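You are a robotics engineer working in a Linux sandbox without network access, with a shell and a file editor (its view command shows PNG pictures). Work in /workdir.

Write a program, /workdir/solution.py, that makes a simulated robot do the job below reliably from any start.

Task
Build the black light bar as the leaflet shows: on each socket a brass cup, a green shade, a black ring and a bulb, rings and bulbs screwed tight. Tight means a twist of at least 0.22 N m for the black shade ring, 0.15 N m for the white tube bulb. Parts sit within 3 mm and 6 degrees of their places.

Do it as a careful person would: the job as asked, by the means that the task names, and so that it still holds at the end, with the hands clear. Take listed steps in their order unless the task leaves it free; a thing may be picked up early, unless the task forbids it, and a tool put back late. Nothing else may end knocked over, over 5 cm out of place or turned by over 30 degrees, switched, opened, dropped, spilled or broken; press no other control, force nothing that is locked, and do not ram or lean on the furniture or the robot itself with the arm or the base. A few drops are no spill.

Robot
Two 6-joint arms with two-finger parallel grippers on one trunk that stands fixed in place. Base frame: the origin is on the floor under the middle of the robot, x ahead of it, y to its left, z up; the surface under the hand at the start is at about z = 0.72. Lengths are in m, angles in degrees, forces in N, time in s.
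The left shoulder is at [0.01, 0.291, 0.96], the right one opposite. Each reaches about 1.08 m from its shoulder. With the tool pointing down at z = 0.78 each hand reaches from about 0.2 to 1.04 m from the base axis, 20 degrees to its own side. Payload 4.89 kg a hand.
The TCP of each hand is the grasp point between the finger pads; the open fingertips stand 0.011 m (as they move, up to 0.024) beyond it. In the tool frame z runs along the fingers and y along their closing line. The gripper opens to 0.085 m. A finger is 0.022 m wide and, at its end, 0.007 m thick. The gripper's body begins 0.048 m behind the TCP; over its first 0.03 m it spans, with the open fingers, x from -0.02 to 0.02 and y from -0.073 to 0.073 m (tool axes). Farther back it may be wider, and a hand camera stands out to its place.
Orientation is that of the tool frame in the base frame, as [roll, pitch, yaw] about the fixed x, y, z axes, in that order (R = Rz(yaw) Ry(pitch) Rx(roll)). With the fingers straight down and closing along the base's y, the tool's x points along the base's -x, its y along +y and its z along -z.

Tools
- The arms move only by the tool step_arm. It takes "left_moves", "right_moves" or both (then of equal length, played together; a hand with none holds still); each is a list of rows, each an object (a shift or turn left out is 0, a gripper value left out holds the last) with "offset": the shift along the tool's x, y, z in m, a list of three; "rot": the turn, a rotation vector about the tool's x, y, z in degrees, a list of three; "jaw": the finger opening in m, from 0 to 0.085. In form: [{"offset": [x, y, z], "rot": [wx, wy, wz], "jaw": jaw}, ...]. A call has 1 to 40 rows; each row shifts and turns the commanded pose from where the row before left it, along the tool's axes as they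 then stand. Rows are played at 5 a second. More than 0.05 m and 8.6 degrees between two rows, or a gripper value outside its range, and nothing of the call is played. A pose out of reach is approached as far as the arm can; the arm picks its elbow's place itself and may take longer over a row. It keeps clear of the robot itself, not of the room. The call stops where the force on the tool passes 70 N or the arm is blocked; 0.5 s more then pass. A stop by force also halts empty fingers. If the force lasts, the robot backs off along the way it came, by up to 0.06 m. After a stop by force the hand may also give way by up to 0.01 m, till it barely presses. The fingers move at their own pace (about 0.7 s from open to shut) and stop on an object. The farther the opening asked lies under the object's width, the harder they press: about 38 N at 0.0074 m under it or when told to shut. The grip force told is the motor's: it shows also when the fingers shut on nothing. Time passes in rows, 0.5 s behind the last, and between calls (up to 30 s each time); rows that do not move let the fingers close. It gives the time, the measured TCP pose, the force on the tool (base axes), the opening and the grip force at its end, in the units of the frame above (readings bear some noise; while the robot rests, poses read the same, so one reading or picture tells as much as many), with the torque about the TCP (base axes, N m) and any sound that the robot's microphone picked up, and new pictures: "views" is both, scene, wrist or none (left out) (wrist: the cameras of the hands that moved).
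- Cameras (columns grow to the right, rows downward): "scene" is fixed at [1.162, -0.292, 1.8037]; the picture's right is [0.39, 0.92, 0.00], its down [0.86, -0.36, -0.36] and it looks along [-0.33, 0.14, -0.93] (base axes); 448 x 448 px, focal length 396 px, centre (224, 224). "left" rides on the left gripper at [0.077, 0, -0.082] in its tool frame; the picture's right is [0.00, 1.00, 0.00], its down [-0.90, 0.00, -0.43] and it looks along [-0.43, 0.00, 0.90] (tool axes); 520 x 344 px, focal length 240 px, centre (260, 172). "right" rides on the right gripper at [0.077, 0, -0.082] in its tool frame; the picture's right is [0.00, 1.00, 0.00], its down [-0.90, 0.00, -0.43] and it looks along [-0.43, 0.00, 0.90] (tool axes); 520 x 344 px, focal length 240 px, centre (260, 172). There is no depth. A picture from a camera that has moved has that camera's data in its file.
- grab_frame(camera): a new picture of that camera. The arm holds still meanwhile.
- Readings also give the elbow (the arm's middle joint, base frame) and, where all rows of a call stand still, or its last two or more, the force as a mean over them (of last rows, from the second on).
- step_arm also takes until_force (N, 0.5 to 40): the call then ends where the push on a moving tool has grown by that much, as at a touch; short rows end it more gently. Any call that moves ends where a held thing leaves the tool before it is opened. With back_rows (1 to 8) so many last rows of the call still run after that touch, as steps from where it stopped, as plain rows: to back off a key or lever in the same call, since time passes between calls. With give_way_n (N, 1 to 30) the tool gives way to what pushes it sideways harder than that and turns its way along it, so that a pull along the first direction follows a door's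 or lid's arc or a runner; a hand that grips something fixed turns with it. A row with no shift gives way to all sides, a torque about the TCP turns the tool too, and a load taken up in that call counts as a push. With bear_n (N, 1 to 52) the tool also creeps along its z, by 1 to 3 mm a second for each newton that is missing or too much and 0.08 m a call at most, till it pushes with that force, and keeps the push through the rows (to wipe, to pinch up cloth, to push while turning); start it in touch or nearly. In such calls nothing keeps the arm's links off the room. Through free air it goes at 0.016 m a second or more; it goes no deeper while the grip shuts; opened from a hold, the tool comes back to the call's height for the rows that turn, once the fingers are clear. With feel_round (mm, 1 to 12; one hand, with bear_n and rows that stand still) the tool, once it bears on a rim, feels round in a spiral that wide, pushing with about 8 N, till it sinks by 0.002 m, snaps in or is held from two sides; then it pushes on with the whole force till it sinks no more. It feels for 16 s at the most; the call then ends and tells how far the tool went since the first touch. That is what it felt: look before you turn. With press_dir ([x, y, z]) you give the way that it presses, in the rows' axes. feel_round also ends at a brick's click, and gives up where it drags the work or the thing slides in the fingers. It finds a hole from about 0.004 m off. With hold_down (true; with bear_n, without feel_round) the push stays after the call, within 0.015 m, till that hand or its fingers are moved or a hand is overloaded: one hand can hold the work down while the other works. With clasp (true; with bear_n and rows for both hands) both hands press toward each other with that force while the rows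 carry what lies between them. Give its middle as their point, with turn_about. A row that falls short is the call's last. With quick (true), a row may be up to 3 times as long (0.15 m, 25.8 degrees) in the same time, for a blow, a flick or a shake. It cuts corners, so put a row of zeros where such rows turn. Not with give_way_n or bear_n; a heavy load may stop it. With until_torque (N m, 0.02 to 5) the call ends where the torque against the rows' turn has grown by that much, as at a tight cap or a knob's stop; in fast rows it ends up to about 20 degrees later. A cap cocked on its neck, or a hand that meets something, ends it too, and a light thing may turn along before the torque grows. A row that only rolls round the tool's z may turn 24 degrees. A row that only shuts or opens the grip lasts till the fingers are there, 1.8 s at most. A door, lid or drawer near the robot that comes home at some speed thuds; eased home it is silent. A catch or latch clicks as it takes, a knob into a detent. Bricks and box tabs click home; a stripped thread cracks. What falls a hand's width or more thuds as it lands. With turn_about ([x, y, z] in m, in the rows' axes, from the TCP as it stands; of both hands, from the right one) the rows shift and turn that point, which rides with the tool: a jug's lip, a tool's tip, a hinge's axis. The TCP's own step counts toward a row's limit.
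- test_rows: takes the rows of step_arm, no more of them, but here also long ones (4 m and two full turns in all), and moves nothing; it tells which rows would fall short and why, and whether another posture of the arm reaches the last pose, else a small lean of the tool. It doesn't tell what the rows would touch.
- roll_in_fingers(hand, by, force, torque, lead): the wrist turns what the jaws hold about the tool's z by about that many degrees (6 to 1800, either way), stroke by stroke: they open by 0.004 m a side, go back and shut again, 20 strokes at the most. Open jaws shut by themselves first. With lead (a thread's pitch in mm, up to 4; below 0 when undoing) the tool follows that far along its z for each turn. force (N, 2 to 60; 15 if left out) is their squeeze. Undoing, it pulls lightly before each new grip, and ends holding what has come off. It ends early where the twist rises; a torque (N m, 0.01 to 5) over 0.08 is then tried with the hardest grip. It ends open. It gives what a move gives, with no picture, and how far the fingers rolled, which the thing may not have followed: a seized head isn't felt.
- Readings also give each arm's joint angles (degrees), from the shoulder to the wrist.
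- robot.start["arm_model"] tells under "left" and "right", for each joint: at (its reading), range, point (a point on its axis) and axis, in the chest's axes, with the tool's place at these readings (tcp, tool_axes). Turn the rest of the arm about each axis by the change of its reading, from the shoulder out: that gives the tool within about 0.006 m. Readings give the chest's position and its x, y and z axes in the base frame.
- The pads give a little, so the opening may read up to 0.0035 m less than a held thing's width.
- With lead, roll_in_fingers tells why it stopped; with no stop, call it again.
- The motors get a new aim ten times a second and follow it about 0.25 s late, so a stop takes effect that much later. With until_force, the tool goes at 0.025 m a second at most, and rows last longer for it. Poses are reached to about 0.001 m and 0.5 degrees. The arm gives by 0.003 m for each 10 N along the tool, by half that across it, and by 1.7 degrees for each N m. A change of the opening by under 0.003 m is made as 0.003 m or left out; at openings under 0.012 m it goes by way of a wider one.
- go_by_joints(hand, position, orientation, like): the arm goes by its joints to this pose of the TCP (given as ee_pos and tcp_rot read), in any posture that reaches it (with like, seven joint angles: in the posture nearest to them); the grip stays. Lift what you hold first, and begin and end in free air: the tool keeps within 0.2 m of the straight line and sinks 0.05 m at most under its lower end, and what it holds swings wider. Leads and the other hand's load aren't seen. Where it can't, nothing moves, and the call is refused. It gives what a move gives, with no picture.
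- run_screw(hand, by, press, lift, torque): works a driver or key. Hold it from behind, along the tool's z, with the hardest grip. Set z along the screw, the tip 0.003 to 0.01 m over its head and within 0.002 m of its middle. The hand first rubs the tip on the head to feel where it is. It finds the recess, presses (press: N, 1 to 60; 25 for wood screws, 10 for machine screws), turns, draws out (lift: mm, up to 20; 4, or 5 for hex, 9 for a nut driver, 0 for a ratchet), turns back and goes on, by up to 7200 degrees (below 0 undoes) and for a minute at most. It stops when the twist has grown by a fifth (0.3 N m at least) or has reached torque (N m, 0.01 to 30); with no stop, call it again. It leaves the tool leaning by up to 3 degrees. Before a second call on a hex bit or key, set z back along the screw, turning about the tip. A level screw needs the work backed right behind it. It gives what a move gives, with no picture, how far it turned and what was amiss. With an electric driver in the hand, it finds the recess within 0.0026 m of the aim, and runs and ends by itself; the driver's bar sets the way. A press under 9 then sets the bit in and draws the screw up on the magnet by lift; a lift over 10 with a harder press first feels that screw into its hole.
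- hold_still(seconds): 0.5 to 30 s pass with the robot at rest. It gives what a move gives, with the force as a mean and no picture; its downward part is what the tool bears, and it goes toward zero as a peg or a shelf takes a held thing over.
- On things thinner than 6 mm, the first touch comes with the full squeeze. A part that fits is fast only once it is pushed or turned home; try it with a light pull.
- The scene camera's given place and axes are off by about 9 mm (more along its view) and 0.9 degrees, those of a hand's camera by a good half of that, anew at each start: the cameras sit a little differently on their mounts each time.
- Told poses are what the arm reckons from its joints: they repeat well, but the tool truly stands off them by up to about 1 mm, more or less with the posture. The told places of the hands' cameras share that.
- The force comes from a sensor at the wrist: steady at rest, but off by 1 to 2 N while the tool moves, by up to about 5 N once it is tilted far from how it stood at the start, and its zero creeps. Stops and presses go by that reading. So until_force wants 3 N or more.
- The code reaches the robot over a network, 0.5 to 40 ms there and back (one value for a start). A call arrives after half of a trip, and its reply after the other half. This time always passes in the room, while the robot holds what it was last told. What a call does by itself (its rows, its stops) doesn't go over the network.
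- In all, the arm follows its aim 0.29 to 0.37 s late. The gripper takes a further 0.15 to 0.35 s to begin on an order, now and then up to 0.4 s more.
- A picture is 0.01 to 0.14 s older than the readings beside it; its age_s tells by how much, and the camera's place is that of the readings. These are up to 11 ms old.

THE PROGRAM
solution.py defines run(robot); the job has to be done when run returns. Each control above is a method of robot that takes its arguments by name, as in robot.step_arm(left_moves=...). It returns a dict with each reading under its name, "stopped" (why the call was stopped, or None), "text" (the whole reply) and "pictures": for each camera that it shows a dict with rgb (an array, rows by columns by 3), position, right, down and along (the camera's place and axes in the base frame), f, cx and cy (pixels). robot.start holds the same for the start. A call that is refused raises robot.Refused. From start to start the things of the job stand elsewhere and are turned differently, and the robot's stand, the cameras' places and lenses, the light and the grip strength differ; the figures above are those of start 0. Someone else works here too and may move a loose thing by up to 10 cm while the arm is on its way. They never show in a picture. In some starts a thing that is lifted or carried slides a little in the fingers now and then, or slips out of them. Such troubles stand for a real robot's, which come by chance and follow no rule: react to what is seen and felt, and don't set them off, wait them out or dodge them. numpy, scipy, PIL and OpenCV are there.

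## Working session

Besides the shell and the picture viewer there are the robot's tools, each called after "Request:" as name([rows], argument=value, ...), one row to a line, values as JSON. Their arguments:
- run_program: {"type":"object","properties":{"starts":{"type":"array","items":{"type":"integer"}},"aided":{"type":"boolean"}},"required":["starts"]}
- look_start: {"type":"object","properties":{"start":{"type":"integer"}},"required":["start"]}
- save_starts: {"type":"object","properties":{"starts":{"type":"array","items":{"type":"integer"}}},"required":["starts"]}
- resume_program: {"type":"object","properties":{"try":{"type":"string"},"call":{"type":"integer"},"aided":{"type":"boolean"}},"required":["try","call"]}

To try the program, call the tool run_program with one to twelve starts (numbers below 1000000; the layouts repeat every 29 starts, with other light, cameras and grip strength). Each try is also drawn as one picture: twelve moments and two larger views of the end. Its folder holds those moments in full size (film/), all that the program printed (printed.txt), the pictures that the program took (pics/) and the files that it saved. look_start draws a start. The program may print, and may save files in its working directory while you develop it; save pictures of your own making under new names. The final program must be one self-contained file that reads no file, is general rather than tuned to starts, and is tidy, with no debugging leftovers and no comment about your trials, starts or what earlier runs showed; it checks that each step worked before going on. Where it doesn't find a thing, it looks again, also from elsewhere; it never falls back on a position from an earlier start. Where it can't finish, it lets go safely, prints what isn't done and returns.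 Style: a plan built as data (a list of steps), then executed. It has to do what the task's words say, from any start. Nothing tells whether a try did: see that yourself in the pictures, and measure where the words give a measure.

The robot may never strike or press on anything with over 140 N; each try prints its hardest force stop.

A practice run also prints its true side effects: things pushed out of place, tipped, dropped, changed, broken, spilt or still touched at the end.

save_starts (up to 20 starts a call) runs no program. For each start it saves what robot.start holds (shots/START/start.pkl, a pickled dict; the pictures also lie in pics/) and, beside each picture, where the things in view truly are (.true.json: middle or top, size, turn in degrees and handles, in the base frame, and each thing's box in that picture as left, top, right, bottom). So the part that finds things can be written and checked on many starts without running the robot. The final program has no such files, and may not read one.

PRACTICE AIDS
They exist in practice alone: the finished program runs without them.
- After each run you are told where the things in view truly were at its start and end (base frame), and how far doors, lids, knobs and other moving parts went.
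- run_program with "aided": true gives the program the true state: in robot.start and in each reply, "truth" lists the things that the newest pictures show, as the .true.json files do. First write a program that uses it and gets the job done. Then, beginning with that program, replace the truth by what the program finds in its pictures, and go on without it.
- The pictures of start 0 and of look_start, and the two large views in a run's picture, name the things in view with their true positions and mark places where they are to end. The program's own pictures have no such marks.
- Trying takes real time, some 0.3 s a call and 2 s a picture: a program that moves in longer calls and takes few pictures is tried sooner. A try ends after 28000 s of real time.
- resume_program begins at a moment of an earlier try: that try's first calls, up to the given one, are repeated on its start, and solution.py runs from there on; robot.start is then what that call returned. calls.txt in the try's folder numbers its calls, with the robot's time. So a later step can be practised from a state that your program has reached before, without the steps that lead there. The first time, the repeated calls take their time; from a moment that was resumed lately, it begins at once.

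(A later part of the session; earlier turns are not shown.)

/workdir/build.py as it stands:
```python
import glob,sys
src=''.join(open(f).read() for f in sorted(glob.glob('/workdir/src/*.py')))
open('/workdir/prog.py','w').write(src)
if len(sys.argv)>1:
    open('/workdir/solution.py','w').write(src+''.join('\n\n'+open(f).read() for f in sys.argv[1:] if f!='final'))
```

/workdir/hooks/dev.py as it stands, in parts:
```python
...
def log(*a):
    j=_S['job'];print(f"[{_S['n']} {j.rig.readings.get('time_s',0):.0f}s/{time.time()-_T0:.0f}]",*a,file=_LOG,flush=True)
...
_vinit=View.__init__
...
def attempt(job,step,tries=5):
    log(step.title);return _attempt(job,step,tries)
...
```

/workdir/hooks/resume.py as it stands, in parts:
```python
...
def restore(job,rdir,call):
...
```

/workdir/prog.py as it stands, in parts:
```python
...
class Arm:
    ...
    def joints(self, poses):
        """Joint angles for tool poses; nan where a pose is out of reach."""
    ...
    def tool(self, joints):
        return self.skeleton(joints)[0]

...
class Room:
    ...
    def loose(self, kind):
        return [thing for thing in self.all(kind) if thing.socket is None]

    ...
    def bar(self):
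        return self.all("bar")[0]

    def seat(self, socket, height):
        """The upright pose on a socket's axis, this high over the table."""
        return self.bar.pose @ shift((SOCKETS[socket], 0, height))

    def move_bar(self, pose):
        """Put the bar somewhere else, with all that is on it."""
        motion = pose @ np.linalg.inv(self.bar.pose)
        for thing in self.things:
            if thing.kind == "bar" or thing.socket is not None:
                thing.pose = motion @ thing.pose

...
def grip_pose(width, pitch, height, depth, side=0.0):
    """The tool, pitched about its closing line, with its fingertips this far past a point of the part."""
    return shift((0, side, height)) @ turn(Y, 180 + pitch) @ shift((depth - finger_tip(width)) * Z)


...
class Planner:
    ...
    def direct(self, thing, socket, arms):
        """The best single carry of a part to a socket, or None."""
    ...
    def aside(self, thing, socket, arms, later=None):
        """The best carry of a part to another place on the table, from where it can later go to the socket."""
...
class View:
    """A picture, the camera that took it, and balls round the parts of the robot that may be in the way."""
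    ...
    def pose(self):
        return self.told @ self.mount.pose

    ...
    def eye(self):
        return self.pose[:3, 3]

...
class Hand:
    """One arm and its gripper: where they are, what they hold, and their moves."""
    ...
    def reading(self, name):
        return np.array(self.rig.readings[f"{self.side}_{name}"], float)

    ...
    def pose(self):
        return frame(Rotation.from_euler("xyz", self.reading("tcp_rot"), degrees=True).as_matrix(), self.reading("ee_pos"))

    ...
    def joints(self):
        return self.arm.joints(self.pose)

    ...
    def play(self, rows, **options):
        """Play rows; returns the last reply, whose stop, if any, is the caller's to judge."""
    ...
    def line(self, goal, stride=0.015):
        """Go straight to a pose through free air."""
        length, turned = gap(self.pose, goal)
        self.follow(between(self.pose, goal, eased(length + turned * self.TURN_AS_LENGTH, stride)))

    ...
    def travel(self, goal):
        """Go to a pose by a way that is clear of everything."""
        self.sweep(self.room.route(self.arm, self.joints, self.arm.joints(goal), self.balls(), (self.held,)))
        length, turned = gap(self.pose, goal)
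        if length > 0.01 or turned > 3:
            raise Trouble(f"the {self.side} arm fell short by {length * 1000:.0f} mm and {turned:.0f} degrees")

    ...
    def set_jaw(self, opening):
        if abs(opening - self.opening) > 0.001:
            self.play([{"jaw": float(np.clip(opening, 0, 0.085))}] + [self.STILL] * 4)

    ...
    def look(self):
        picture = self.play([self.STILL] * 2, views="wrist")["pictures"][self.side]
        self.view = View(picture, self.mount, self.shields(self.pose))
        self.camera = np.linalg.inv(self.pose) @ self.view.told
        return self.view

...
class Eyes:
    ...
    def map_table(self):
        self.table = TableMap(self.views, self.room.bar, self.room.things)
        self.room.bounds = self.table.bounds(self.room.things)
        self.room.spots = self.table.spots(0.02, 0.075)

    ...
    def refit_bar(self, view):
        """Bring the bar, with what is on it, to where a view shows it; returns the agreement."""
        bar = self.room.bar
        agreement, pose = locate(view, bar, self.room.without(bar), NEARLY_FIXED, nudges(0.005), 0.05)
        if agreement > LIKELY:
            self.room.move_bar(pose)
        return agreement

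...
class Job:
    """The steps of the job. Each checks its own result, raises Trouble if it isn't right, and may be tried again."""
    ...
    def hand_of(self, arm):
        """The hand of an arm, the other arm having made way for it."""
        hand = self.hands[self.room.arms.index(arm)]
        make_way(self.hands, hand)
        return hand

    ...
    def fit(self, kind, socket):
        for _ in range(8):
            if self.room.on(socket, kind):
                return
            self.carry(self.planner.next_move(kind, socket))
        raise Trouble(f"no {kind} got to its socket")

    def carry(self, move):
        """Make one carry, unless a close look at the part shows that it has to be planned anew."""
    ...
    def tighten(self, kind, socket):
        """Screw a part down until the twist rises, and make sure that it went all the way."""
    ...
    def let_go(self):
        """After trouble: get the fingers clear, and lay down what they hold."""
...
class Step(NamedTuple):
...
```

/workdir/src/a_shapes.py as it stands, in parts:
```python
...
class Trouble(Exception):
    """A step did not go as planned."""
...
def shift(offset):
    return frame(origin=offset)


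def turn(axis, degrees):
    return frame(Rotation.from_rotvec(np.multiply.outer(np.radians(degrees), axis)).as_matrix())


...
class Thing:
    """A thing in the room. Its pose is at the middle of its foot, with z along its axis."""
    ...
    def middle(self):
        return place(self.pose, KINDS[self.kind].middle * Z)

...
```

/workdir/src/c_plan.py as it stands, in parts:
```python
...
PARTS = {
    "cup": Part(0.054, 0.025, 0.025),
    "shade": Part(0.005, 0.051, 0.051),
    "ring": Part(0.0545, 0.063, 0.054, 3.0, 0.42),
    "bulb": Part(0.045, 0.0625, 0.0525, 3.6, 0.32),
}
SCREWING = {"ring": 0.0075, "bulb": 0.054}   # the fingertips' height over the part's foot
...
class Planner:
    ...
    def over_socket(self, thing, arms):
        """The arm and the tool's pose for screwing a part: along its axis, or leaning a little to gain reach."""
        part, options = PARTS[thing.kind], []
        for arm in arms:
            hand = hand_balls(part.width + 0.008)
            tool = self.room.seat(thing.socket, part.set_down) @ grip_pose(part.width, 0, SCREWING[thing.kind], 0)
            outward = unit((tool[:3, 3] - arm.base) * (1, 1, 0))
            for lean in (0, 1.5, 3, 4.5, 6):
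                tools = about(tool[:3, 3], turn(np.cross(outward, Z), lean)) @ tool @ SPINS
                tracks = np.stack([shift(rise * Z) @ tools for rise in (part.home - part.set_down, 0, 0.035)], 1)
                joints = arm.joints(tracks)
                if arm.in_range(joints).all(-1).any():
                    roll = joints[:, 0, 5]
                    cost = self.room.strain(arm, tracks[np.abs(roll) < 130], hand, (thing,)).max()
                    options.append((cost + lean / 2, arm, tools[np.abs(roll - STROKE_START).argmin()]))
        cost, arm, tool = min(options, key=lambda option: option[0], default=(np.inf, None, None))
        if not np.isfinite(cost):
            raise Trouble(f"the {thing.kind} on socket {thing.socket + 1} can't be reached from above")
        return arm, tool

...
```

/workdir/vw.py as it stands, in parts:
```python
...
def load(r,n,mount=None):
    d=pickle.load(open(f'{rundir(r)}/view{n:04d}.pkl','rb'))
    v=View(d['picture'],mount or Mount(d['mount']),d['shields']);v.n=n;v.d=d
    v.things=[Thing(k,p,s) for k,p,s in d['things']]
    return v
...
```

```bash
cd /workdir && cat > hooks/x.py <<'EOF'
def run(robot):
    job=Job(robot);restore(job,'017_start0',37)
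    attempt(job,Step('bulb',Job.fit,('bulb',0)))
    h=job.hand_of(job.room.arms[1])
    t=Thing('cup',job.room.seat(1,.05));tool=t.pose@turn(Z,90)@grip_pose(.038,0,.008,0)
    tools=[tool,tool@turn(Z,180)];tool=min(tools,key=lambda t:abs(h.arm.joints(t)[5]))
    h.set_jaw(.06);h.travel(shift(.06*Z)@tool);h.line(tool,.005);h.set_jaw(.03)
    h.line(shift((0,-.008,0))@h.pose,.002);h.set_jaw(.06);h.line(shift(.08*Z)@h.pose)
    job.room.move_bar(shift((0,-.005,0))@job.room.bar.pose);job.eyes.refit_bar(h.look())
    attempt(job,Step('bulb',Job.fit,('bulb',2)))
EOF
python3 build.py hooks/dev.py hooks/resume.py hooks/x.py
```

```text
(no output)
```

Request:
resume_program(try="017_start0", call=37, aided=true)

```text
start 0: the program crashed; ended at 141 s after 0 calls; force stops 0; side effects: none; picture: runs/019_start0/film.png
truly, at the start (base frame, m): brass socket cup middle [0.673, -0.494, 0.733], turned 115.0 degrees; green enamel shade middle [0.749, -0.262, 0.742], turned 91.0 degrees; brass socket cup middle [0.813, -0.388, 0.733], turned 60.0 degrees; green enamel shade middle [0.767, -0.106, 0.742], turned 93.0 degrees; brass socket cup middle [0.952, -0.549, 0.733], turned -45.0 degrees; green enamel shade middle [0.752, 0.042, 0.742], turned 89.0 degrees; black shade ring middle [0.806, -0.475, 0.728], turned -180.0 degrees; white tube bulb middle [0.763, 0.265, 0.742], turned 69.0 degrees; black shade ring middle [0.725, -0.391, 0.728], turned -107.0 degrees; white tube bulb middle [1.011, -0.039, 0.742], turned -67.0 degrees; black shade ring middle [0.978, -0.413, 0.728], turned -145.0 degrees; white tube bulb middle [0.976, 0.317, 0.742], turned -59.0 degrees; leaflet middle [0.546, -0.062, 0.853], turned 82.0 degrees; bulb block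 middle [0.83, 0.19, 0.732], turned 90.0 degrees
truly, at the end (base frame, m): brass socket cup middle [0.673, -0.494, 0.733], turned 115.0 degrees; green enamel shade middle [0.749, -0.262, 0.742], turned 91.0 degrees; brass socket cup middle [0.813, -0.388, 0.733], turned 60.0 degrees; green enamel shade middle [0.767, -0.106, 0.742], turned 93.0 degrees; brass socket cup middle [0.952, -0.549, 0.733], turned -45.0 degrees; green enamel shade middle [0.752, 0.042, 0.742], turned 89.0 degrees; black shade ring middle [0.806, -0.475, 0.728], turned -180.0 degrees; white tube bulb middle [0.763, 0.265, 0.742], turned 69.0 degrees; black shade ring middle [0.725, -0.391, 0.728], turned -107.0 degrees; white tube bulb middle [1.011, -0.039, 0.742], turned -67.0 degrees; black shade ring middle [0.978, -0.413, 0.728], turned -145.0 degrees; white tube bulb middle [0.976, 0.317, 0.742], turned -59.0 degrees
Traceback (most recent call last):
  File "solution.py", line 1818, in run
    job=Job(robot);restore(job,'017_start0',37)
                   ~~~~~~~^^^^^^^^^^^^^^^^^^^^^
  File "solution.py", line 1812, in restore
    now=job.room.things;first=[d for d in ds if np.abs(d['mount']-np.eye(4)).max()>0 and d['picture']['rgb'].shape[1]!=448][0]
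                              ~~~~~~~~~~~~~~~~~~~~~~~~~~~~~~~~~~~~~~~~~~~~~~~~~~~~~~~~~~~~~~~~~~~~~~~~~~~~~~~~~~~~~~~~~~~~~^^^
IndexError: list index out of range
```

```bash
cd /workdir; cat runs/019*/log.txt | cut -c1-200| sed 's/\/[0-9]*\]/]/; s/  */ /g'
```

```text
(no output)
```

```bash
cd /workdir && cat > hooks/resume.py <<'EOF'
# development: continue from the state of an earlier run
import glob as _glob,re as _re
def restore(job,rdir,call):
    def ld(f): d=pickle.load(open(f,'rb'));d['n']=int(_re.findall(r'(\d+)\.pkl',f)[0]);return d
    ds=[ld(f) for f in sorted(_glob.glob(f'/workdir/runs/{rdir}/view*.pkl'))];_S['n']=call
    first=[d for d in ds if np.abs(d['mount']-np.eye(4)).max()>0 and d['picture']['rgb'].shape[1]!=448][0]
    last=[d for d in ds if d['n']<=max(call,first['n'])][-1]
    for d in ds:
        p=d['picture']
        if p['rgb'].shape[1]==448: job.eyes.mount.pose=d['mount'];continue
        k=int(np.argmin([np.linalg.norm(h[1][:3,3]-p['position']) for h in d['hands']]));h=job.hands[k]
        if np.abs(d['mount']-np.eye(4)).max()>0: h.mount.pose=d['mount']
        h.view=View.__new__(View);_vinit(h.view,p,h.mount,d['shields']);h.camera=np.linalg.inv(d['hands'][k][1])@h.view.told
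    job.eyes.views=[]
    for d,m in zip(ds[:3],[job.eyes.mount]+[h.mount for h in job.hands]):
        v=View.__new__(View);_vinit(v,d['picture'],m,d['shields']);job.eyes.views.append(v)
    job.room.things=[Thing(*t) for t in first['things']];job.eyes.map_table();job.room.things=[Thing(*t) for t in last['things']]
    job.calibrated=True
EOF
python3 build.py hooks/dev.py hooks/resume.py hooks/x.py
```

```text
(no output)
```

Request:
resume_program(try="017_start0", call=37, aided=true)

```text
start 0: the program ran to its end; ended at 274 s after 42 calls; force stops 0; side effects: none; picture: runs/020_start0/film.png
truly, at the start (base frame, m): brass socket cup middle [0.673, -0.494, 0.733], turned 115.0 degrees; green enamel shade middle [0.749, -0.262, 0.742], turned 91.0 degrees; brass socket cup middle [0.813, -0.388, 0.733], turned 60.0 degrees; green enamel shade middle [0.767, -0.106, 0.742], turned 93.0 degrees; brass socket cup middle [0.952, -0.549, 0.733], turned -45.0 degrees; green enamel shade middle [0.752, 0.042, 0.742], turned 89.0 degrees; black shade ring middle [0.806, -0.475, 0.728], turned -180.0 degrees; white tube bulb middle [0.763, 0.265, 0.742], turned 69.0 degrees; black shade ring middle [0.725, -0.391, 0.728], turned -107.0 degrees; white tube bulb middle [1.011, -0.039, 0.742], turned -67.0 degrees; black shade ring middle [0.978, -0.413, 0.728], turned -145.0 degrees; white tube bulb middle [0.976, 0.317, 0.742], turned -59.0 degrees; leaflet middle [0.546, -0.062, 0.853], turned 82.0 degrees; bulb block middle [0.83, 0.19, 0.732], turned 90.0 degrees
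truly, at the end (base frame, m): brass socket cup middle [0.673, -0.494, 0.733], turned 115.0 degrees; green enamel shade middle [0.749, -0.262, 0.742], turned 91.0 degrees; brass socket cup middle [0.813, -0.388, 0.733], turned 60.0 degrees; green enamel shade middle [0.767, -0.106, 0.742], turned 93.0 degrees; brass socket cup middle [0.952, -0.549, 0.733], turned -45.0 degrees; green enamel shade middle [0.752, 0.042, 0.742], turned 89.0 degrees; black shade ring middle [0.806, -0.475, 0.728], turned -180.0 degrees; white tube bulb middle [0.899, 0.037, 0.834], turned 127.0 degrees; black shade ring middle [0.725, -0.391, 0.728], turned -107.0 degrees; white tube bulb middle [0.899, -0.263, 0.834], turned 158.0 degrees; black shade ring middle [0.978, -0.413, 0.728], turned -145.0 degrees; white tube bulb middle [0.976, 0.317, 0.742], turned -59.0 degrees; black light bar middle [0.899, -0.113, 0.757], turned 90.0 degrees; leaflet middle [0.546, -0.063, 0.853], turned 82.0 degrees
```

```bash
cd /workdir; cat runs/020*/log.txt | cut -c1-200| sed 's/\/[0-9]*\]/]/; s/  */ /g'
```

```text
[37 141s] bulb
[37 141s] move bulb [0.7641 0.2665 0.742 ] left cost 1.2 pitch 31 open 0.060 socket 0
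[40 153s] refit bulb True 0.78 [0.7627 0.2652 0.742 ] [-0.3 0.2 0. ] tilt 93/93
[43 162s] grip 0.0441
[47 176s] hold bulb 0.83 slide [-0.832 -0.3442 0.6066] 0.4deg err [ 0.5 -1.2 0.3] tilt 0/1
[47 176s] bar 0.79 [ 0.8988 -0.1086 0.7564] -89.88
[50 182s] step_arm {'until_force': 6} stopped in row 7 (left hand): TOUCH [0.893, 0.0464, 0.8433] [179.9, 64.1, 137.9] F [3.3, -2.7, -1.1] jaw 0.0441 {}
[50 182s] insert True [ 1.595 -1.6696 0.7251] [ 3.3 -2.7 -1.1]
[53 188s] seating bulb [0.8888 0.0626 0.8484] [-1.6 0.4 -0.6] tilt 0/0
[63 222s] bar 0.87 [ 0.8997 -0.113 0.7564] -89.91
[63 222s] bulb
[63 222s] move bulb [ 1.0094 -0.0394 0.742 ] right cost 2.4 pitch 36 open 0.060 socket 2
[65 232s] refit bulb True 0.73 [ 1.011 -0.0389 0.742 ] [-0. 0.1 0. ] tilt 93/93
[68 241s] grip 0.0448
[72 257s] hold bulb 0.68 slide [-3.3096 -0.1669 -0.1578] 0.7deg err [1. 0.3 3.2] tilt 1/1
[72 257s] bar 0.92 [ 0.8987 -0.1129 0.7565] -90.04
[75 263s] step_arm {'until_force': 6} stopped in row 7 (right hand): TOUCH [0.8865, -0.2629, 0.8556] [-179.5, 56.4, -179.5] F [0.0, -3.1, 0.4] jaw 0.0448 {}
[76 269s] step_arm {'bear_n': 8, 'feel_round': 5} stopped in row 5 (right hand): it sank and bears again, or is held from two sides [0.8865, -0.2629, 0.8556] [-179.4, 56.6, -178.9] F [-1.9, -3.
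[76 269s] insert True [ 1.7621 -0.1403 3.5889] [-1.9 -3.6 1.2]
[79 274s] seating bulb [0.665 0.0621 0.7517] [-0.4 0.1 -0.5] tilt 0/0
```

```bash
cd /workdir && python3 - <<'EOF'
def sub(p,a,b):
    s=open(p).read();assert s.count(a)==1,(p,a,s.count(a));open(p,'w').write(s.replace(a,b))
sub('src/c_plan.py','''            tool = self.room.seat(thing.socket, part.set_down) @ grip_pose(part.width, 0, SCREWING[thing.kind], 0)''','''            tool = self.room.seat(thing.socket, height) @ grip_pose(part.width, 0, SCREWING[thing.kind], 0)''')
sub('src/c_plan.py','''        part, options = PARTS[thing.kind], []''','''        part, height, options = PARTS[thing.kind], thing.pose[2, 3] - self.room.bar.pose[2, 3], []''')
sub('src/c_plan.py','(part.home - part.set_down, 0, 0.035)','(part.home - height, 0, 0.035)')
EOF
cat > hooks/x.py <<'EOF'
def probe(job,hand,drop):
    def tb():
        r=hand.play([Hand.STILL]*3,views='wrist');b=[x for x in r['truth'] if 'bulb' in x['name'] and np.linalg.norm(np.array(x['centre'])-hand.pose[:3,3])<.08][0]
        return b,r
    hand.line(shift(.016*Z)@drop,.005)
    b,r=tb();ring=[x for x in r['truth'] if 'ring' in x['name'] and np.linalg.norm(np.array(x['centre'][:2])-b['centre'][:2])<.02]
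    d=np.r_[np.array(ring[0]['centre'][:2])-b['centre'][:2],0] if ring else np.zeros(3);log('corr',d);drop=shift(d)@drop
    for dz in (.014,.008,.003,.001,-.001,-.003,-.005,-.007):
        hand.line(shift(dz*Z)@drop,.002);b,r=tb();log(dz,b['centre'],b['tilt'],b['foot_top_z'],hand.reading('wrist_force'),r['text'][-200:] if dz==-.007 else '')
        if hand.reading('wrist_force')[2]>12: break
    hand.line(shift(.03*Z)@drop,.003);b,r=tb();log('up',b['centre'],hand.reading('wrist_force'))
    raise Trouble('test')
def run(robot):
    job=Job(robot);restore(job,'017_start0',226)
    Job.insert=probe
    for k in range(2):
        try: job.fit('bulb',1)
        except Trouble as t: log(t);job.let_go()
        if k==0: job.tighten('ring',0)
EOF
python3 build.py hooks/dev.py hooks/resume.py hooks/x.py
```

```text
(no output)
```

Request:
resume_program(try="017_start0", call=226, aided=true)

```text
start 0: the program ran to its end; ended at 1161 s after 91 calls; force stops 0; side effects: none; picture: runs/021_start0/film.png
truly, at the start (base frame, m): brass socket cup middle [0.673, -0.494, 0.733], turned 115.0 degrees; green enamel shade middle [0.749, -0.262, 0.742], turned 91.0 degrees; brass socket cup middle [0.813, -0.388, 0.733], turned 60.0 degrees; green enamel shade middle [0.767, -0.106, 0.742], turned 93.0 degrees; brass socket cup middle [0.952, -0.549, 0.733], turned -45.0 degrees; green enamel shade middle [0.752, 0.042, 0.742], turned 89.0 degrees; black shade ring middle [0.806, -0.475, 0.728], turned -180.0 degrees; white tube bulb middle [0.763, 0.265, 0.742], turned 69.0 degrees; black shade ring middle [0.725, -0.391, 0.728], turned -107.0 degrees; white tube bulb middle [1.011, -0.039, 0.742], turned -67.0 degrees; black shade ring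 middle [0.978, -0.413, 0.728], turned -145.0 degrees; white tube bulb middle [0.976, 0.317, 0.742], turned -59.0 degrees; leaflet middle [0.546, -0.062, 0.853], turned 82.0 degrees; bulb block middle [0.83, 0.19, 0.732], turned 90.0 degrees
truly, at the end (base frame, m): brass socket cup middle [0.898, -0.111, 0.758], turned -148.0 degrees; green enamel shade middle [0.899, -0.112, 0.793], turned 97.0 degrees; green enamel shade middle [0.898, -0.262, 0.793], turned 87.0 degrees; brass socket cup middle [0.898, 0.038, 0.758], turned 40.0 degrees; green enamel shade middle [0.898, 0.038, 0.793], turned 130.0 degrees; black shade ring middle [0.899, 0.038, 0.782], turned -102.0 degrees; white tube bulb middle [0.763, 0.265, 0.742], turned 69.0 degrees; black shade ring middle [0.899, -0.262, 0.782], turned -36.0 degrees; white tube bulb middle [0.77, -0.225, 0.742], turned -60.0 degrees; black shade ring middle [0.899, -0.112, 0.782], turned -144.0 degrees; white tube bulb middle [0.748, -0.084, 0.742], turned -168.0 degrees; black light bar middle [0.899, -0.112, 0.757], turned 90.0 degrees; leaflet middle [0.546, -0.062, 0.853], turned 82.0 degrees
```

```bash
cd /workdir; cat runs/021*/log.txt | cut -c1-300| sed 's/\/[0-9]*\]/]/; s/  */ /g'
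```

```text
[226 903s] move bulb [0.9762 0.3181 0.742 ] left cost 0.5 pitch 30 open 0.060 socket 1
[231 923s] refit bulb True 0.83 [0.9746 0.3168 0.742 ] [-1.4 -0.2 -0. ] tilt 93/93
[234 932s] grip 0.0445
[237 946s] hold bulb 0.92 slide [-1.8322 0.2652 0.6815] 0.8deg err [-0.4 0.4 -0.3] tilt 1/1
[237 946s] bar 0.77 [ 0.8993 -0.1128 0.7566] -90.21
[240 951s] corr [0.001 0. 0. ]
[242 954s] 0.014 [0.9, -0.113, 0.848] 0 [0.797, 0.9] [-2. -0.4 -1. ] 
[244 958s] 0.008 [0.9, -0.113, 0.843] 0 [0.791, 0.894] [-1.3 -0.3 -0.8] 
[246 961s] 0.003 [0.9, -0.113, 0.838] 0 [0.786, 0.889] [-1.5 -0.4 0.4] 
[248 964s] 0.001 [0.9, -0.113, 0.835] 0 [0.784, 0.887] [-0.9 -0.7 -0.1] 
[250 967s] -0.001 [0.9, -0.113, 0.833] 0 [0.781, 0.885] [-1.3 -0.7 -0.1] 
[252 970s] -0.003 [0.901, -0.114, 0.832] 1 [0.78, 0.884] [-1.9 -0.1 0.1] 
[254 974s] -0.005 [0.9, -0.113, 0.83] 0 [0.778, 0.881] [-1.3 -0.2 -0.1] 
[256 976s] -0.007 [0.9, -0.113, 0.827] 0 [0.775, 0.879] [-1.8 -0.6 -0.1] ight_elbow: [-0.1112, -0.315, 1.3351]
left joints allow a turn about the tool's z of: [330.0, -10.0]
chest position: [0.0, 0.0001, 0.96]
chest axes: [[1.0, 0.0, 0.0], [0.0, 1.0, 0.0], [0.0, 0.0, 1.0]]
[258 983s] up [0.9, -0.113, 0.864] [-1.1 -0.7 -1.4]
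[258 983s] test
[260 986s] hold bulb 0.89 slide [-1.9452 0.7646 0.684 ] 0.7deg err [-0.4 0.5 -1.3] tilt 0/0
[265 1007s] step_arm {'until_force': 5} stopped in row 8 (left hand): TOUCH [0.7437, -0.0617, 0.751] [-166.3, 29.4, 114.1] F [-0.2, -1.6, 3.1] jaw 0.0445 {}
[273 1024s] bar 0.82 [ 0.8994 -0.1126 0.7566] -90.28
[276 1054s] roll_in_fingers {'hand': 'left', 'by': 1260, 'force': 18, 'torque': 0.42, 'lead': 3.0} the twist at the wrist rose to the torque asked for [0.8986, 0.0379, 0.8003] [179.9, 2.5, -174.9] F [-0.2, 0.3, 0.5] jaw 0.0665 {'fingers rolled': 91.0, 'strokes': 4}
[278 1058s] seating ring [0.8523 0.053 1.3574] [ 1.1 -0.6 -0.3] tilt 0/0
[278 1058s] move bulb [ 0.6101 -0.3645 0.742 ] right cost 0.3 pitch 50 open 0.060 socket 1
[283 1076s] refit bulb True 0.72 [ 0.6104 -0.3652 0.742 ] [ 0.4 -0.2 0. ] tilt 93/93
[286 1085s] grip 0.0445
[290 1099s] hold bulb 0.69 slide [-0.7783 -0.2117 0.3382] 3.4deg err [0.5 1. 0.7] tilt 4/1
[290 1099s] bar 0.89 [ 0.8984 -0.1122 0.7566] -89.99
[293 1104s] corr [0.001 0.001 0. ]
[295 1107s] 0.014 [0.899, -0.111, 0.847] 3 [0.794, 0.9] [-0.6 -1.8 -0.8] 
[297 1111s] 0.008 [0.899, -0.111, 0.842] 3 [0.789, 0.894] [-0.2 -1.9 -0.2] 
[299 1115s] 0.003 [0.9, -0.112, 0.835] 1 [0.783, 0.887] [ 3.1 -2.3 0.3] 
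[301 1118s] 0.001 [0.899, -0.112, 0.834] 0 [0.783, 0.886] [ 2.6 -2.9 0.1] 
[303 1121s] -0.001 [0.899, -0.112, 0.834] 0 [0.783, 0.886] [-1.1 -4.7 4.4] 
[305 1124s] -0.003 [0.899, -0.112, 0.834] 0 [0.783, 0.886] [-3.1 -7.2 12.4] 
[307 1130s] up [0.9, -0.11, 0.856] [ 0.2 -1.5 -1.2]
[307 1130s] test
[310 1135s] hold bulb 0.75 slide [-0.6488 -0.4458 1.8008] 5.6deg err [ 1.2 -0. -0.5] tilt 2/1
[315 1155s] step_arm {'until_force': 5} stopped in row 8 (right hand): TOUCH [0.7483, -0.2403, 0.7473] [-179.3, -55.9, 35.9] F [1.1, -1.7, 0.7] jaw 0.0445 {}
```

```bash
cd /workdir && python3 - <<'EOF'
s=open('hooks/x.py').read();i=s.index('def run')
open('hooks/x.py','w').write(s[:i]+'''def run(robot):
    job=Job(robot);restore(job,'017_start0',226)
    job.tighten('ring',0)
    B=max(job.room.loose('bulb'),key=lambda t:t.middle[0]+t.middle[1])
    ins=Job.insert;Job.insert=probe
    try: job.carry(job.planner.direct(B,1,job.room.arms))
    except Trouble as t: log(t);job.let_go()
    Job.insert=ins
    for s in range(3): job.fit('bulb',s)
''')
EOF
python3 build.py hooks/dev.py hooks/resume.py hooks/x.py
```

```text
(no output)
```

Request:
resume_program(try="017_start0", call=226, aided=true)

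```text
start 0: the program ran to its end; ended at 1222 s after 106 calls; force stops 0; side effects: none; picture: runs/022_start0/film.png
truly, at the start (base frame, m): brass socket cup middle [0.673, -0.494, 0.733], turned 115.0 degrees; green enamel shade middle [0.749, -0.262, 0.742], turned 91.0 degrees; brass socket cup middle [0.813, -0.388, 0.733], turned 60.0 degrees; green enamel shade middle [0.767, -0.106, 0.742], turned 93.0 degrees; brass socket cup middle [0.952, -0.549, 0.733], turned -45.0 degrees; green enamel shade middle [0.752, 0.042, 0.742], turned 89.0 degrees; black shade ring middle [0.806, -0.475, 0.728], turned -180.0 degrees; white tube bulb middle [0.763, 0.265, 0.742], turned 69.0 degrees; black shade ring middle [0.725, -0.391, 0.728], turned -107.0 degrees; white tube bulb middle [1.011, -0.039, 0.742], turned -67.0 degrees; black shade ring middle [0.978, -0.413, 0.728], turned -145.0 degrees; white tube bulb middle [0.976, 0.317, 0.742], turned -59.0 degrees; leaflet middle [0.546, -0.062, 0.853], turned 82.0 degrees; bulb block middle [0.83, 0.19, 0.732], turned 90.0 degrees
truly, at the end (base frame, m): brass socket cup middle [0.898, -0.111, 0.758], turned -148.0 degrees; green enamel shade middle [0.899, -0.112, 0.793], turned 96.0 degrees; green enamel shade middle [0.898, -0.262, 0.793], turned 87.0 degrees; green enamel shade middle [0.899, 0.038, 0.793], turned 130.0 degrees; black shade ring middle [0.899, 0.038, 0.782], turned -101.0 degrees; white tube bulb middle [0.899, 0.038, 0.823], turned 128.0 degrees; black shade ring middle [0.899, -0.262, 0.782], turned -36.0 degrees; white tube bulb middle [0.899, -0.112, 0.834], turned 169.0 degrees; black shade ring middle [0.899, -0.112, 0.782], turned -144.0 degrees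; white tube bulb middle [0.899, -0.262, 0.823], turned 170.0 degrees; black light bar middle [0.899, -0.112, 0.757], turned 90.0 degrees; leaflet middle [0.546, -0.062, 0.853], turned 82.0 degrees
```

```bash
cd /workdir; cat runs/022*/log.txt | cut -c1-200| sed 's/\/[0-9]*\]/]/; s/  */ /g'
```

```text
[231 922s] bar 0.84 [ 0.8995 -0.1125 0.7566] -90.28
[234 952s] roll_in_fingers {'hand': 'left', 'by': 1260, 'force': 18, 'torque': 0.42, 'lead': 3.0} the twist at the wrist rose to the torque asked for [0.8986, 0.0378, 0.8003] [-179.7, 2.9, -174
[236 956s] seating ring [0.8401 0.0527 0.8278] [ 1.2 -0.5 -0.3] tilt 0/0
[240 964s] refit bulb True 0.82 [0.9746 0.3169 0.742 ] [-1.4 -0.1 -0. ] tilt 93/93
[243 973s] grip 0.0445
[246 986s] hold bulb 0.86 slide [-1.6588 0.653 0.2307] 0.6deg err [-0. 0.3 -0.9] tilt 1/1
[246 986s] bar 0.80 [ 0.8983 -0.1118 0.7566] -90.06
[249 992s] corr [0. 0. 0.]
[251 995s] 0.014 [0.898, -0.112, 0.848] 0 [0.797, 0.9] [-1.1 -0.3 -1.1] 
[253 999s] 0.008 [0.899, -0.111, 0.842] 0 [0.791, 0.894] [-1.4 -0.6 0. ] 
[255 1002s] 0.003 [0.899, -0.113, 0.836] 0 [0.785, 0.888] [-1.4 -1.1 0.1] 
[257 1006s] 0.001 [0.9, -0.112, 0.835] 0 [0.784, 0.887] [-1.6 -0.6 -0.4] 
[259 1009s] -0.001 [0.899, -0.112, 0.833] 1 [0.781, 0.884] [-0.8 -1. -0.1] 
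[261 1012s] -0.003 [0.899, -0.112, 0.831] 0 [0.779, 0.882] [-1.9 -0.3 -0.5] 
[263 1015s] -0.005 [0.899, -0.112, 0.829] 0 [0.777, 0.881] [-1.8 -0.3 -0.5] 
[265 1018s] -0.007 [0.899, -0.113, 0.828] 0 [0.776, 0.879] [-1.1 -1. -0.3] ight_elbow: [-0.1112, -0.315, 1.3351]
left joints allow a turn about the tool's z of: [330.0, -10.0]
chest position: [0.0, 0.0001, 0.96]
chest axes: [[1.0, 0.0, 0.0], [0.0, 1.0, 0.0], [0.0, 0.0, 1.0]]
[267 1024s] up [0.899, -0.112, 0.864] [-1.6 -0.4 -1. ]
[267 1024s] test
[269 1028s] hold bulb 0.92 slide [-2.1935 0.4818 0.7099] 0.7deg err [ 0.1 -0.1 -1.4] tilt 0/0
[274 1048s] step_arm {'until_force': 5} stopped in row 8 (left hand): TOUCH [0.7444, -0.0615, 0.7511] [-166.4, 28.7, 114.3] F [-0.6, -0.1, 3.0] jaw 0.0445 {}
[277 1056s] move bulb [0.7641 0.2665 0.742 ] left cost 1.2 pitch 31 open 0.060 socket 0
[280 1066s] refit bulb True 0.79 [0.7627 0.2653 0.742 ] [-0.3 0.3 -0. ] tilt 93/93
[283 1074s] grip 0.0441
[288 1090s] hold bulb 0.82 slide [-0.5195 -0.1862 0.0381] 0.5deg err [ 0.3 -0.5 0.4] tilt 1/0
[288 1090s] bar 0.85 [ 0.8973 -0.1106 0.7566] -90.05
[291 1096s] insert True [ 0.3271 -0.9479 -1.6253] [ 0.6 -2.4 0.1]
[294 1101s] seating bulb [0.4777 0.0543 0.9119] [-1.6 1.3 10.6] tilt 0/0
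[294 1101s] move bulb [ 0.6101 -0.3645 0.742 ] right cost 0.3 pitch 50 open 0.060 socket 1
[300 1120s] refit bulb True 0.73 [ 0.6105 -0.3653 0.742 ] [ 0.5 -0.3 0. ] tilt 93/93
[303 1128s] grip 0.0445
[307 1143s] hold bulb 0.70 slide [-0.9387 -0.2491 1.397 ] 3.3deg err [1.4 0.3 0.6] tilt 4/1
[307 1143s] bar 0.71 [ 0.8986 -0.1122 0.7566] -90.08
[310 1148s] step_arm {'until_force': 6} stopped in row 7 (right hand): TOUCH [0.8912, -0.1134, 0.8662] [-179.2, 40.0, -168.0] F [1.2, -1.5, -0.8] jaw 0.0445 {}
[311 1166s] insert True [0.7768 0.6731 0.6501] [9.5 3.6 4.3]
[314 1174s] seating bulb [0.7764 0.0619 0.1888] [-0.4 -0.2 -0.4] tilt 0/0
[314 1174s] move bulb [ 0.7506 -0.0849 0.742 ] right cost 0.4 pitch 29 open 0.060 socket 2
[318 1185s] refit bulb True 0.83 [ 0.7481 -0.0841 0.742 ] [ 0.1 -0.1 0. ] tilt 93/93
[321 1193s] grip 0.0445
[326 1211s] hold bulb 0.53 slide [-2.0254 -0.5827 1.3752] 0.5deg err [1.9 0.4 1.1] tilt 1/1
[326 1211s] bar 0.77 [ 0.8986 -0.1121 0.7566] -90.11
[329 1217s] insert True [ 0.3312 0.3618 -2.2949] [ 3.3 -4.6 -0.1]
[332 1222s] seating bulb [0.4456 0.0543 4.45 ] [-0.7 -0.2 10.5] tilt 0/0
```

```bash
cd /workdir && cat > hooks/x.py <<'EOF'
def run(robot):
    job=Job(robot);restore(job,'017_start0',226)
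    bulbs=job.room.loose('bulb')
    def near(p): return min(bulbs,key=lambda t:np.linalg.norm(t.middle[:2]-p))
    A,B,C=near((.763,.265)),near((.976,.317)),near((.61,-.365))
    for t,s in ((B,0),(A,2),(C,1)):
        for k in range(4):
            if t.socket is None:
                m=job.planner.direct(t,s,job.room.arms) or job.planner.aside(t,s,job.room.arms);log('go',t.middle,m.arm.side,m.socket,m.cost);job.carry(m)
EOF
python3 build.py hooks/dev.py hooks/resume.py hooks/x.py
```

```text
(no output)
```

Request:
resume_program(try="017_start0", call=226, aided=true)

```text
start 0: the program ran to its end; ended at 1132 s after 70 calls; force stops 0; side effects: none; picture: runs/023_start0/film.png
truly, at the start (base frame, m): brass socket cup middle [0.673, -0.494, 0.733], turned 115.0 degrees; green enamel shade middle [0.749, -0.262, 0.742], turned 91.0 degrees; brass socket cup middle [0.813, -0.388, 0.733], turned 60.0 degrees; green enamel shade middle [0.767, -0.106, 0.742], turned 93.0 degrees; brass socket cup middle [0.952, -0.549, 0.733], turned -45.0 degrees; green enamel shade middle [0.752, 0.042, 0.742], turned 89.0 degrees; black shade ring middle [0.806, -0.475, 0.728], turned -180.0 degrees; white tube bulb middle [0.763, 0.265, 0.742], turned 69.0 degrees; black shade ring middle [0.725, -0.391, 0.728], turned -107.0 degrees; white tube bulb middle [1.011, -0.039, 0.742], turned -67.0 degrees; black shade ring middle [0.978, -0.413, 0.728], turned -145.0 degrees; white tube bulb middle [0.976, 0.317, 0.742], turned -59.0 degrees; leaflet middle [0.546, -0.062, 0.853], turned 82.0 degrees; bulb block middle [0.83, 0.19, 0.732], turned 90.0 degrees
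truly, at the end (base frame, m): green enamel shade middle [0.9, -0.113, 0.793], turned 96.0 degrees; green enamel shade middle [0.899, -0.263, 0.793], turned 87.0 degrees; brass socket cup middle [0.9, 0.037, 0.758], turned 40.0 degrees; green enamel shade middle [0.9, 0.037, 0.793], turned 130.0 degrees; black shade ring middle [0.901, 0.037, 0.783], turned -3.0 degrees; white tube bulb middle [0.9, -0.263, 0.834], turned 160.0 degrees; black shade ring middle [0.9, -0.263, 0.782], turned -36.0 degrees; white tube bulb middle [0.9, -0.113, 0.834], turned 169.0 degrees; black shade ring middle [0.9, -0.113, 0.782], turned -144.0 degrees; white tube bulb middle [0.901, 0.037, 0.834], turned 108.0 degrees; black light bar middle [0.9, -0.113, 0.757], turned 90.0 degrees; bulb block middle [0.83, 0.19, 0.732], turned 90.0 degrees; leaflet middle [0.546, -0.062, 0.853], turned 82.0 degrees
```

```bash
cd /workdir; cat runs/023*/log.txt | cut -c1-200| sed 's/\/[0-9]*\]/]/; s/  */ /g'; echo; head -45 runs/017_start3/log.txt | cut -c1-200| sed 's/\/[0-9]*\]/]/; s/  */ /g'
```

```text
[226 903s] go [0.9762 0.3181 0.742 ] left 0 0.5540967796399068
[231 922s] refit bulb True 0.84 [0.9748 0.3167 0.742 ] [-1.2 -0.3 -0. ] tilt 93/93
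[234 930s] grip 0.0445
[238 944s] hold bulb 0.92 slide [-1.9891 0.7634 0.7006] 0.9deg err [-0.5 -0. -1.2] tilt 1/1
[238 944s] bar 0.90 [ 0.8994 -0.1126 0.7566] -90.30
[241 950s] insert True [-0.2907 -0.2216 -0.166 ] [-2. -0.9 3. ]
[244 956s] seating bulb [0.9232 0.0623 0.5523] [-0.8 0.3 -0.3] tilt 0/0
[244 956s] go [0.7641 0.2665 0.742 ] left None 4.401036678088346
[248 971s] refit block True 0.98 [0.8302 0.1904 0.732 ] [ 0.2 0.4 -0. ] tilt 0/0
[248 971s] refit bulb True 0.76 [0.7627 0.2653 0.742 ] [-0.3 0.3 -0. ] tilt 93/93
[251 979s] grip 0.0445
[257 1007s] step_arm {'until_force': 5} stopped in row 8 (left hand): TOUCH [0.7476, -0.0794, 0.753] [174.2, 12.0, 100.2] F [-1.0, -0.5, 1.7] jaw 0.0445 {}
[259 1013s] go [ 0.7499 -0.0852 0.742 ] right 2 0.36788177459947297
[263 1030s] refit bulb True 0.74 [ 0.7493 -0.0843 0.742 ] [0.3 0.7 0. ] tilt 93/93
[266 1038s] grip 0.0445
[271 1055s] hold bulb 0.59 slide [-3.244 -0.0474 0.6515] 0.4deg err [2.3 0.4 2.7] tilt 1/1
[271 1055s] bar 0.83 [ 0.8991 -0.1126 0.7565] -90.25
[274 1061s] step_arm {'until_force': 6} stopped in row 7 (right hand): TOUCH [0.8895, -0.2625, 0.8573] [-179.1, 57.4, -179.0] F [7.5, -1.3, -1.0] jaw 0.0445 {}
[275 1078s] insert True [ 2.7978 -0.5958 3.4458] [-0.2 -0.8 7.2]
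[278 1085s] seating bulb [0.8266 0.0619 2.3983] [-1.5 0.4 -0.6] tilt 0/0
[278 1085s] go [ 0.6101 -0.3645 0.742 ] right 1 0.300812906519696
[283 1098s] refit bulb True 0.74 [ 0.6103 -0.3654 0.742 ] [ 0.3 -0.4 0. ] tilt 93/93
[286 1106s] grip 0.0445
[290 1121s] hold bulb 0.80 slide [-0.6998 -0.2968 -0.0837] 4.0deg err [0.4 0.2 0. ] tilt 4/1
[290 1121s] bar 0.75 [ 0.9 -0.1132 0.7566] -90.11
[293 1127s] step_arm {'until_force': 6} stopped in row 7 (right hand): TOUCH [0.8941, -0.1137, 0.8601] [179.9, 39.6, -168.4] F [-2.4, -0.9, 0.8] jaw 0.0445 {}
[293 1127s] insert True [-0.0186 0.4415 1.2964] [-2.4 -0.9 0.8]
[296 1132s] seating bulb [0.7589 0.062 0.1979] [ 0. -0.2 -0.4] tilt 0/0

[0 0s] move the arms out of the view
[4 14s] find the bar and the parts
[7 17s] bar [ 0.8574 -0.1046 0.757 ] 0.95 -
[7 17s] leaflet [ 0.4754 -0.152 0.853 ] 0.99 [ 7.4 1. -0. ] tilt 0/0
[7 17s] block [0.8109 0.1699 0.732 ] 0.76 -
[7 17s] shade [ 0.672 -0.1058 0.742 ] 0.86 [ 9. 3.2 -0. ] tilt 0/0
[7 17s] shade [ 0.7211 -0.2629 0.742 ] 0.81 [11.1 4.1 -0. ] tilt 0/0
[7 17s] shade [0.7053 0.0426 0.742 ] 0.75 [6.3 4.6 0. ] tilt 0/0
[7 17s] bulb [0.7613 0.3404 0.742 ] 0.79 [ 2.3 7.4 -0. ] tilt 93/93
[7 17s] bulb [0.9254 0.3021 0.742 ] 0.69 [ 2.4 8.1 -0. ] tilt 93/93
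[7 17s] cup [ 0.5814 -0.4113 0.733 ] 0.82 [13.4 3.7 -0. ] tilt 0/0
[7 17s] cup [ 0.9003 -0.3938 0.733 ] 0.77 [10.3 6.2 -0. ] tilt 0/0
[7 17s] cup [ 0.7097 -0.3785 0.733 ] 0.75 [11.7 4.5 -0. ] tilt 0/0
[7 17s] ring [ 0.7139 -0.4921 0.728 ] 0.86 [13.9 4.9 0. ] tilt 0/0
[7 17s] ring [ 0.8006 -0.4327 0.728 ] 0.78 [13.6 5.3 0. ] tilt 0/0
[7 17s] ring [ 0.932 -0.4974 0.728 ] 0.73 [14. 7.6 0. ] tilt 0/0
[7 17s] table [(np.float64(-0.185), True), (np.float64(0.515), True)] [(np.float64(-0.495), True), (np.float64(0.8), False)] [(np.float64(-1.132), np.float64(2.0)), (np.float64(0.91), np.float64
[7 17s] mount [0.0446 0.3888 5.814 ] [-0.3885 0.0822 -0.3226]
[7 17s] mount [0. 0. 0.] [0. 0. 0.]
[7 17s] mount [0. 0. 0.] [0. 0. 0.]
[7 17s] calibrate the cameras
[39 148s] bar [ 0.8498 -0.1098 0.7568] 0.95 -
[39 148s] leaflet [ 0.467 -0.1519 0.853 ] 0.99 [-1. 1.1 -0. ] tilt 0/0
[39 148s] block [0.8072 0.165 0.732 ] 0.76 -
[39 148s] shade [ 0.6643 -0.1085 0.742 ] 0.86 [ 1.3 0.5 -0. ] tilt 0/0
[39 148s] shade [ 0.7111 -0.2663 0.742 ] 0.81 [ 1.1 0.7 -0. ] tilt 0/0
[39 148s] shade [0.6998 0.0392 0.742 ] 0.75 [0.8 1.2 0. ] tilt 0/0
[39 148s] bulb [0.7601 0.3359 0.742 ] 0.79 [ 1.1 2.9 -0. ] tilt 93/93
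[39 148s] bulb [0.9236 0.2952 0.742 ] 0.69 [ 0.6 1.2 -0. ] tilt 93/93
[39 148s] cup [ 0.5691 -0.4129 0.733 ] 0.83 [ 1.1 2.1 -0. ] tilt 0/0
[39 148s] cup [ 0.8885 -0.3998 0.733 ] 0.77 [-1.5 0.2 -0. ] tilt 0/0
[39 148s] cup [ 0.698 -0.3818 0.733 ] 0.75 [ 0. 1.2 -0. ] tilt 0/0
[39 148s] ring [ 0.7006 -0.4956 0.728 ] 0.86 [0.6 1.4 0. ] tilt 0/0
[39 148s] ring [ 0.7882 -0.4373 0.728 ] 0.78 [1.2 0.7 0. ] tilt 0/0
[39 148s] ring [ 0.9189 -0.5038 0.728 ] 0.72 [0.9 1.2 0. ] tilt 0/0
[39 148s] table [(np.float64(-0.185), True), (np.float64(0.505), True)] [(np.float64(-0.485), True), (np.float64(0.8), False)] [(np.float64(-1.128), np.float64(2.0)), (np.float64(0.905), np.floa
[39 148s] mount [-10.1707 -4.2875 7.1958] [-0.3629 0.162 0.4728]
[39 148s] mount [ 1.4339 -5.1438 5.6036] [ 0.0751 0.0805 -0.1165]
[39 148s] mount [-0.4964 2.1275 4.0963] [ 0.4277 -0.0842 0.1462]
[40 148s] bar 0.94 [ 0.8498 -0.1099 0.7568] 89.95
[40 148s] refit shade True 0.86 [ 0.6643 -0.1087 0.742 ] [ 1.3 0.3 -0. ] tilt 0/0
[40 148s] refit shade True 0.81 [ 0.7112 -0.2663 0.742 ] [ 1.2 0.7 -0. ] tilt 0/0
[40 148s] refit shade True 0.75 [0.6998 0.0394 0.742 ] [0.8 1.4 0. ] tilt 0/0
[40 148s] refit bulb True 0.79 [0.7601 0.3357 0.742 ] [ 1.1 2.7 -0. ] tilt 93/93
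[40 148s] refit bulb True 0.69 [0.9233 0.2954 0.742 ] [ 0.3 1.4 -0. ] tilt 93/93
```

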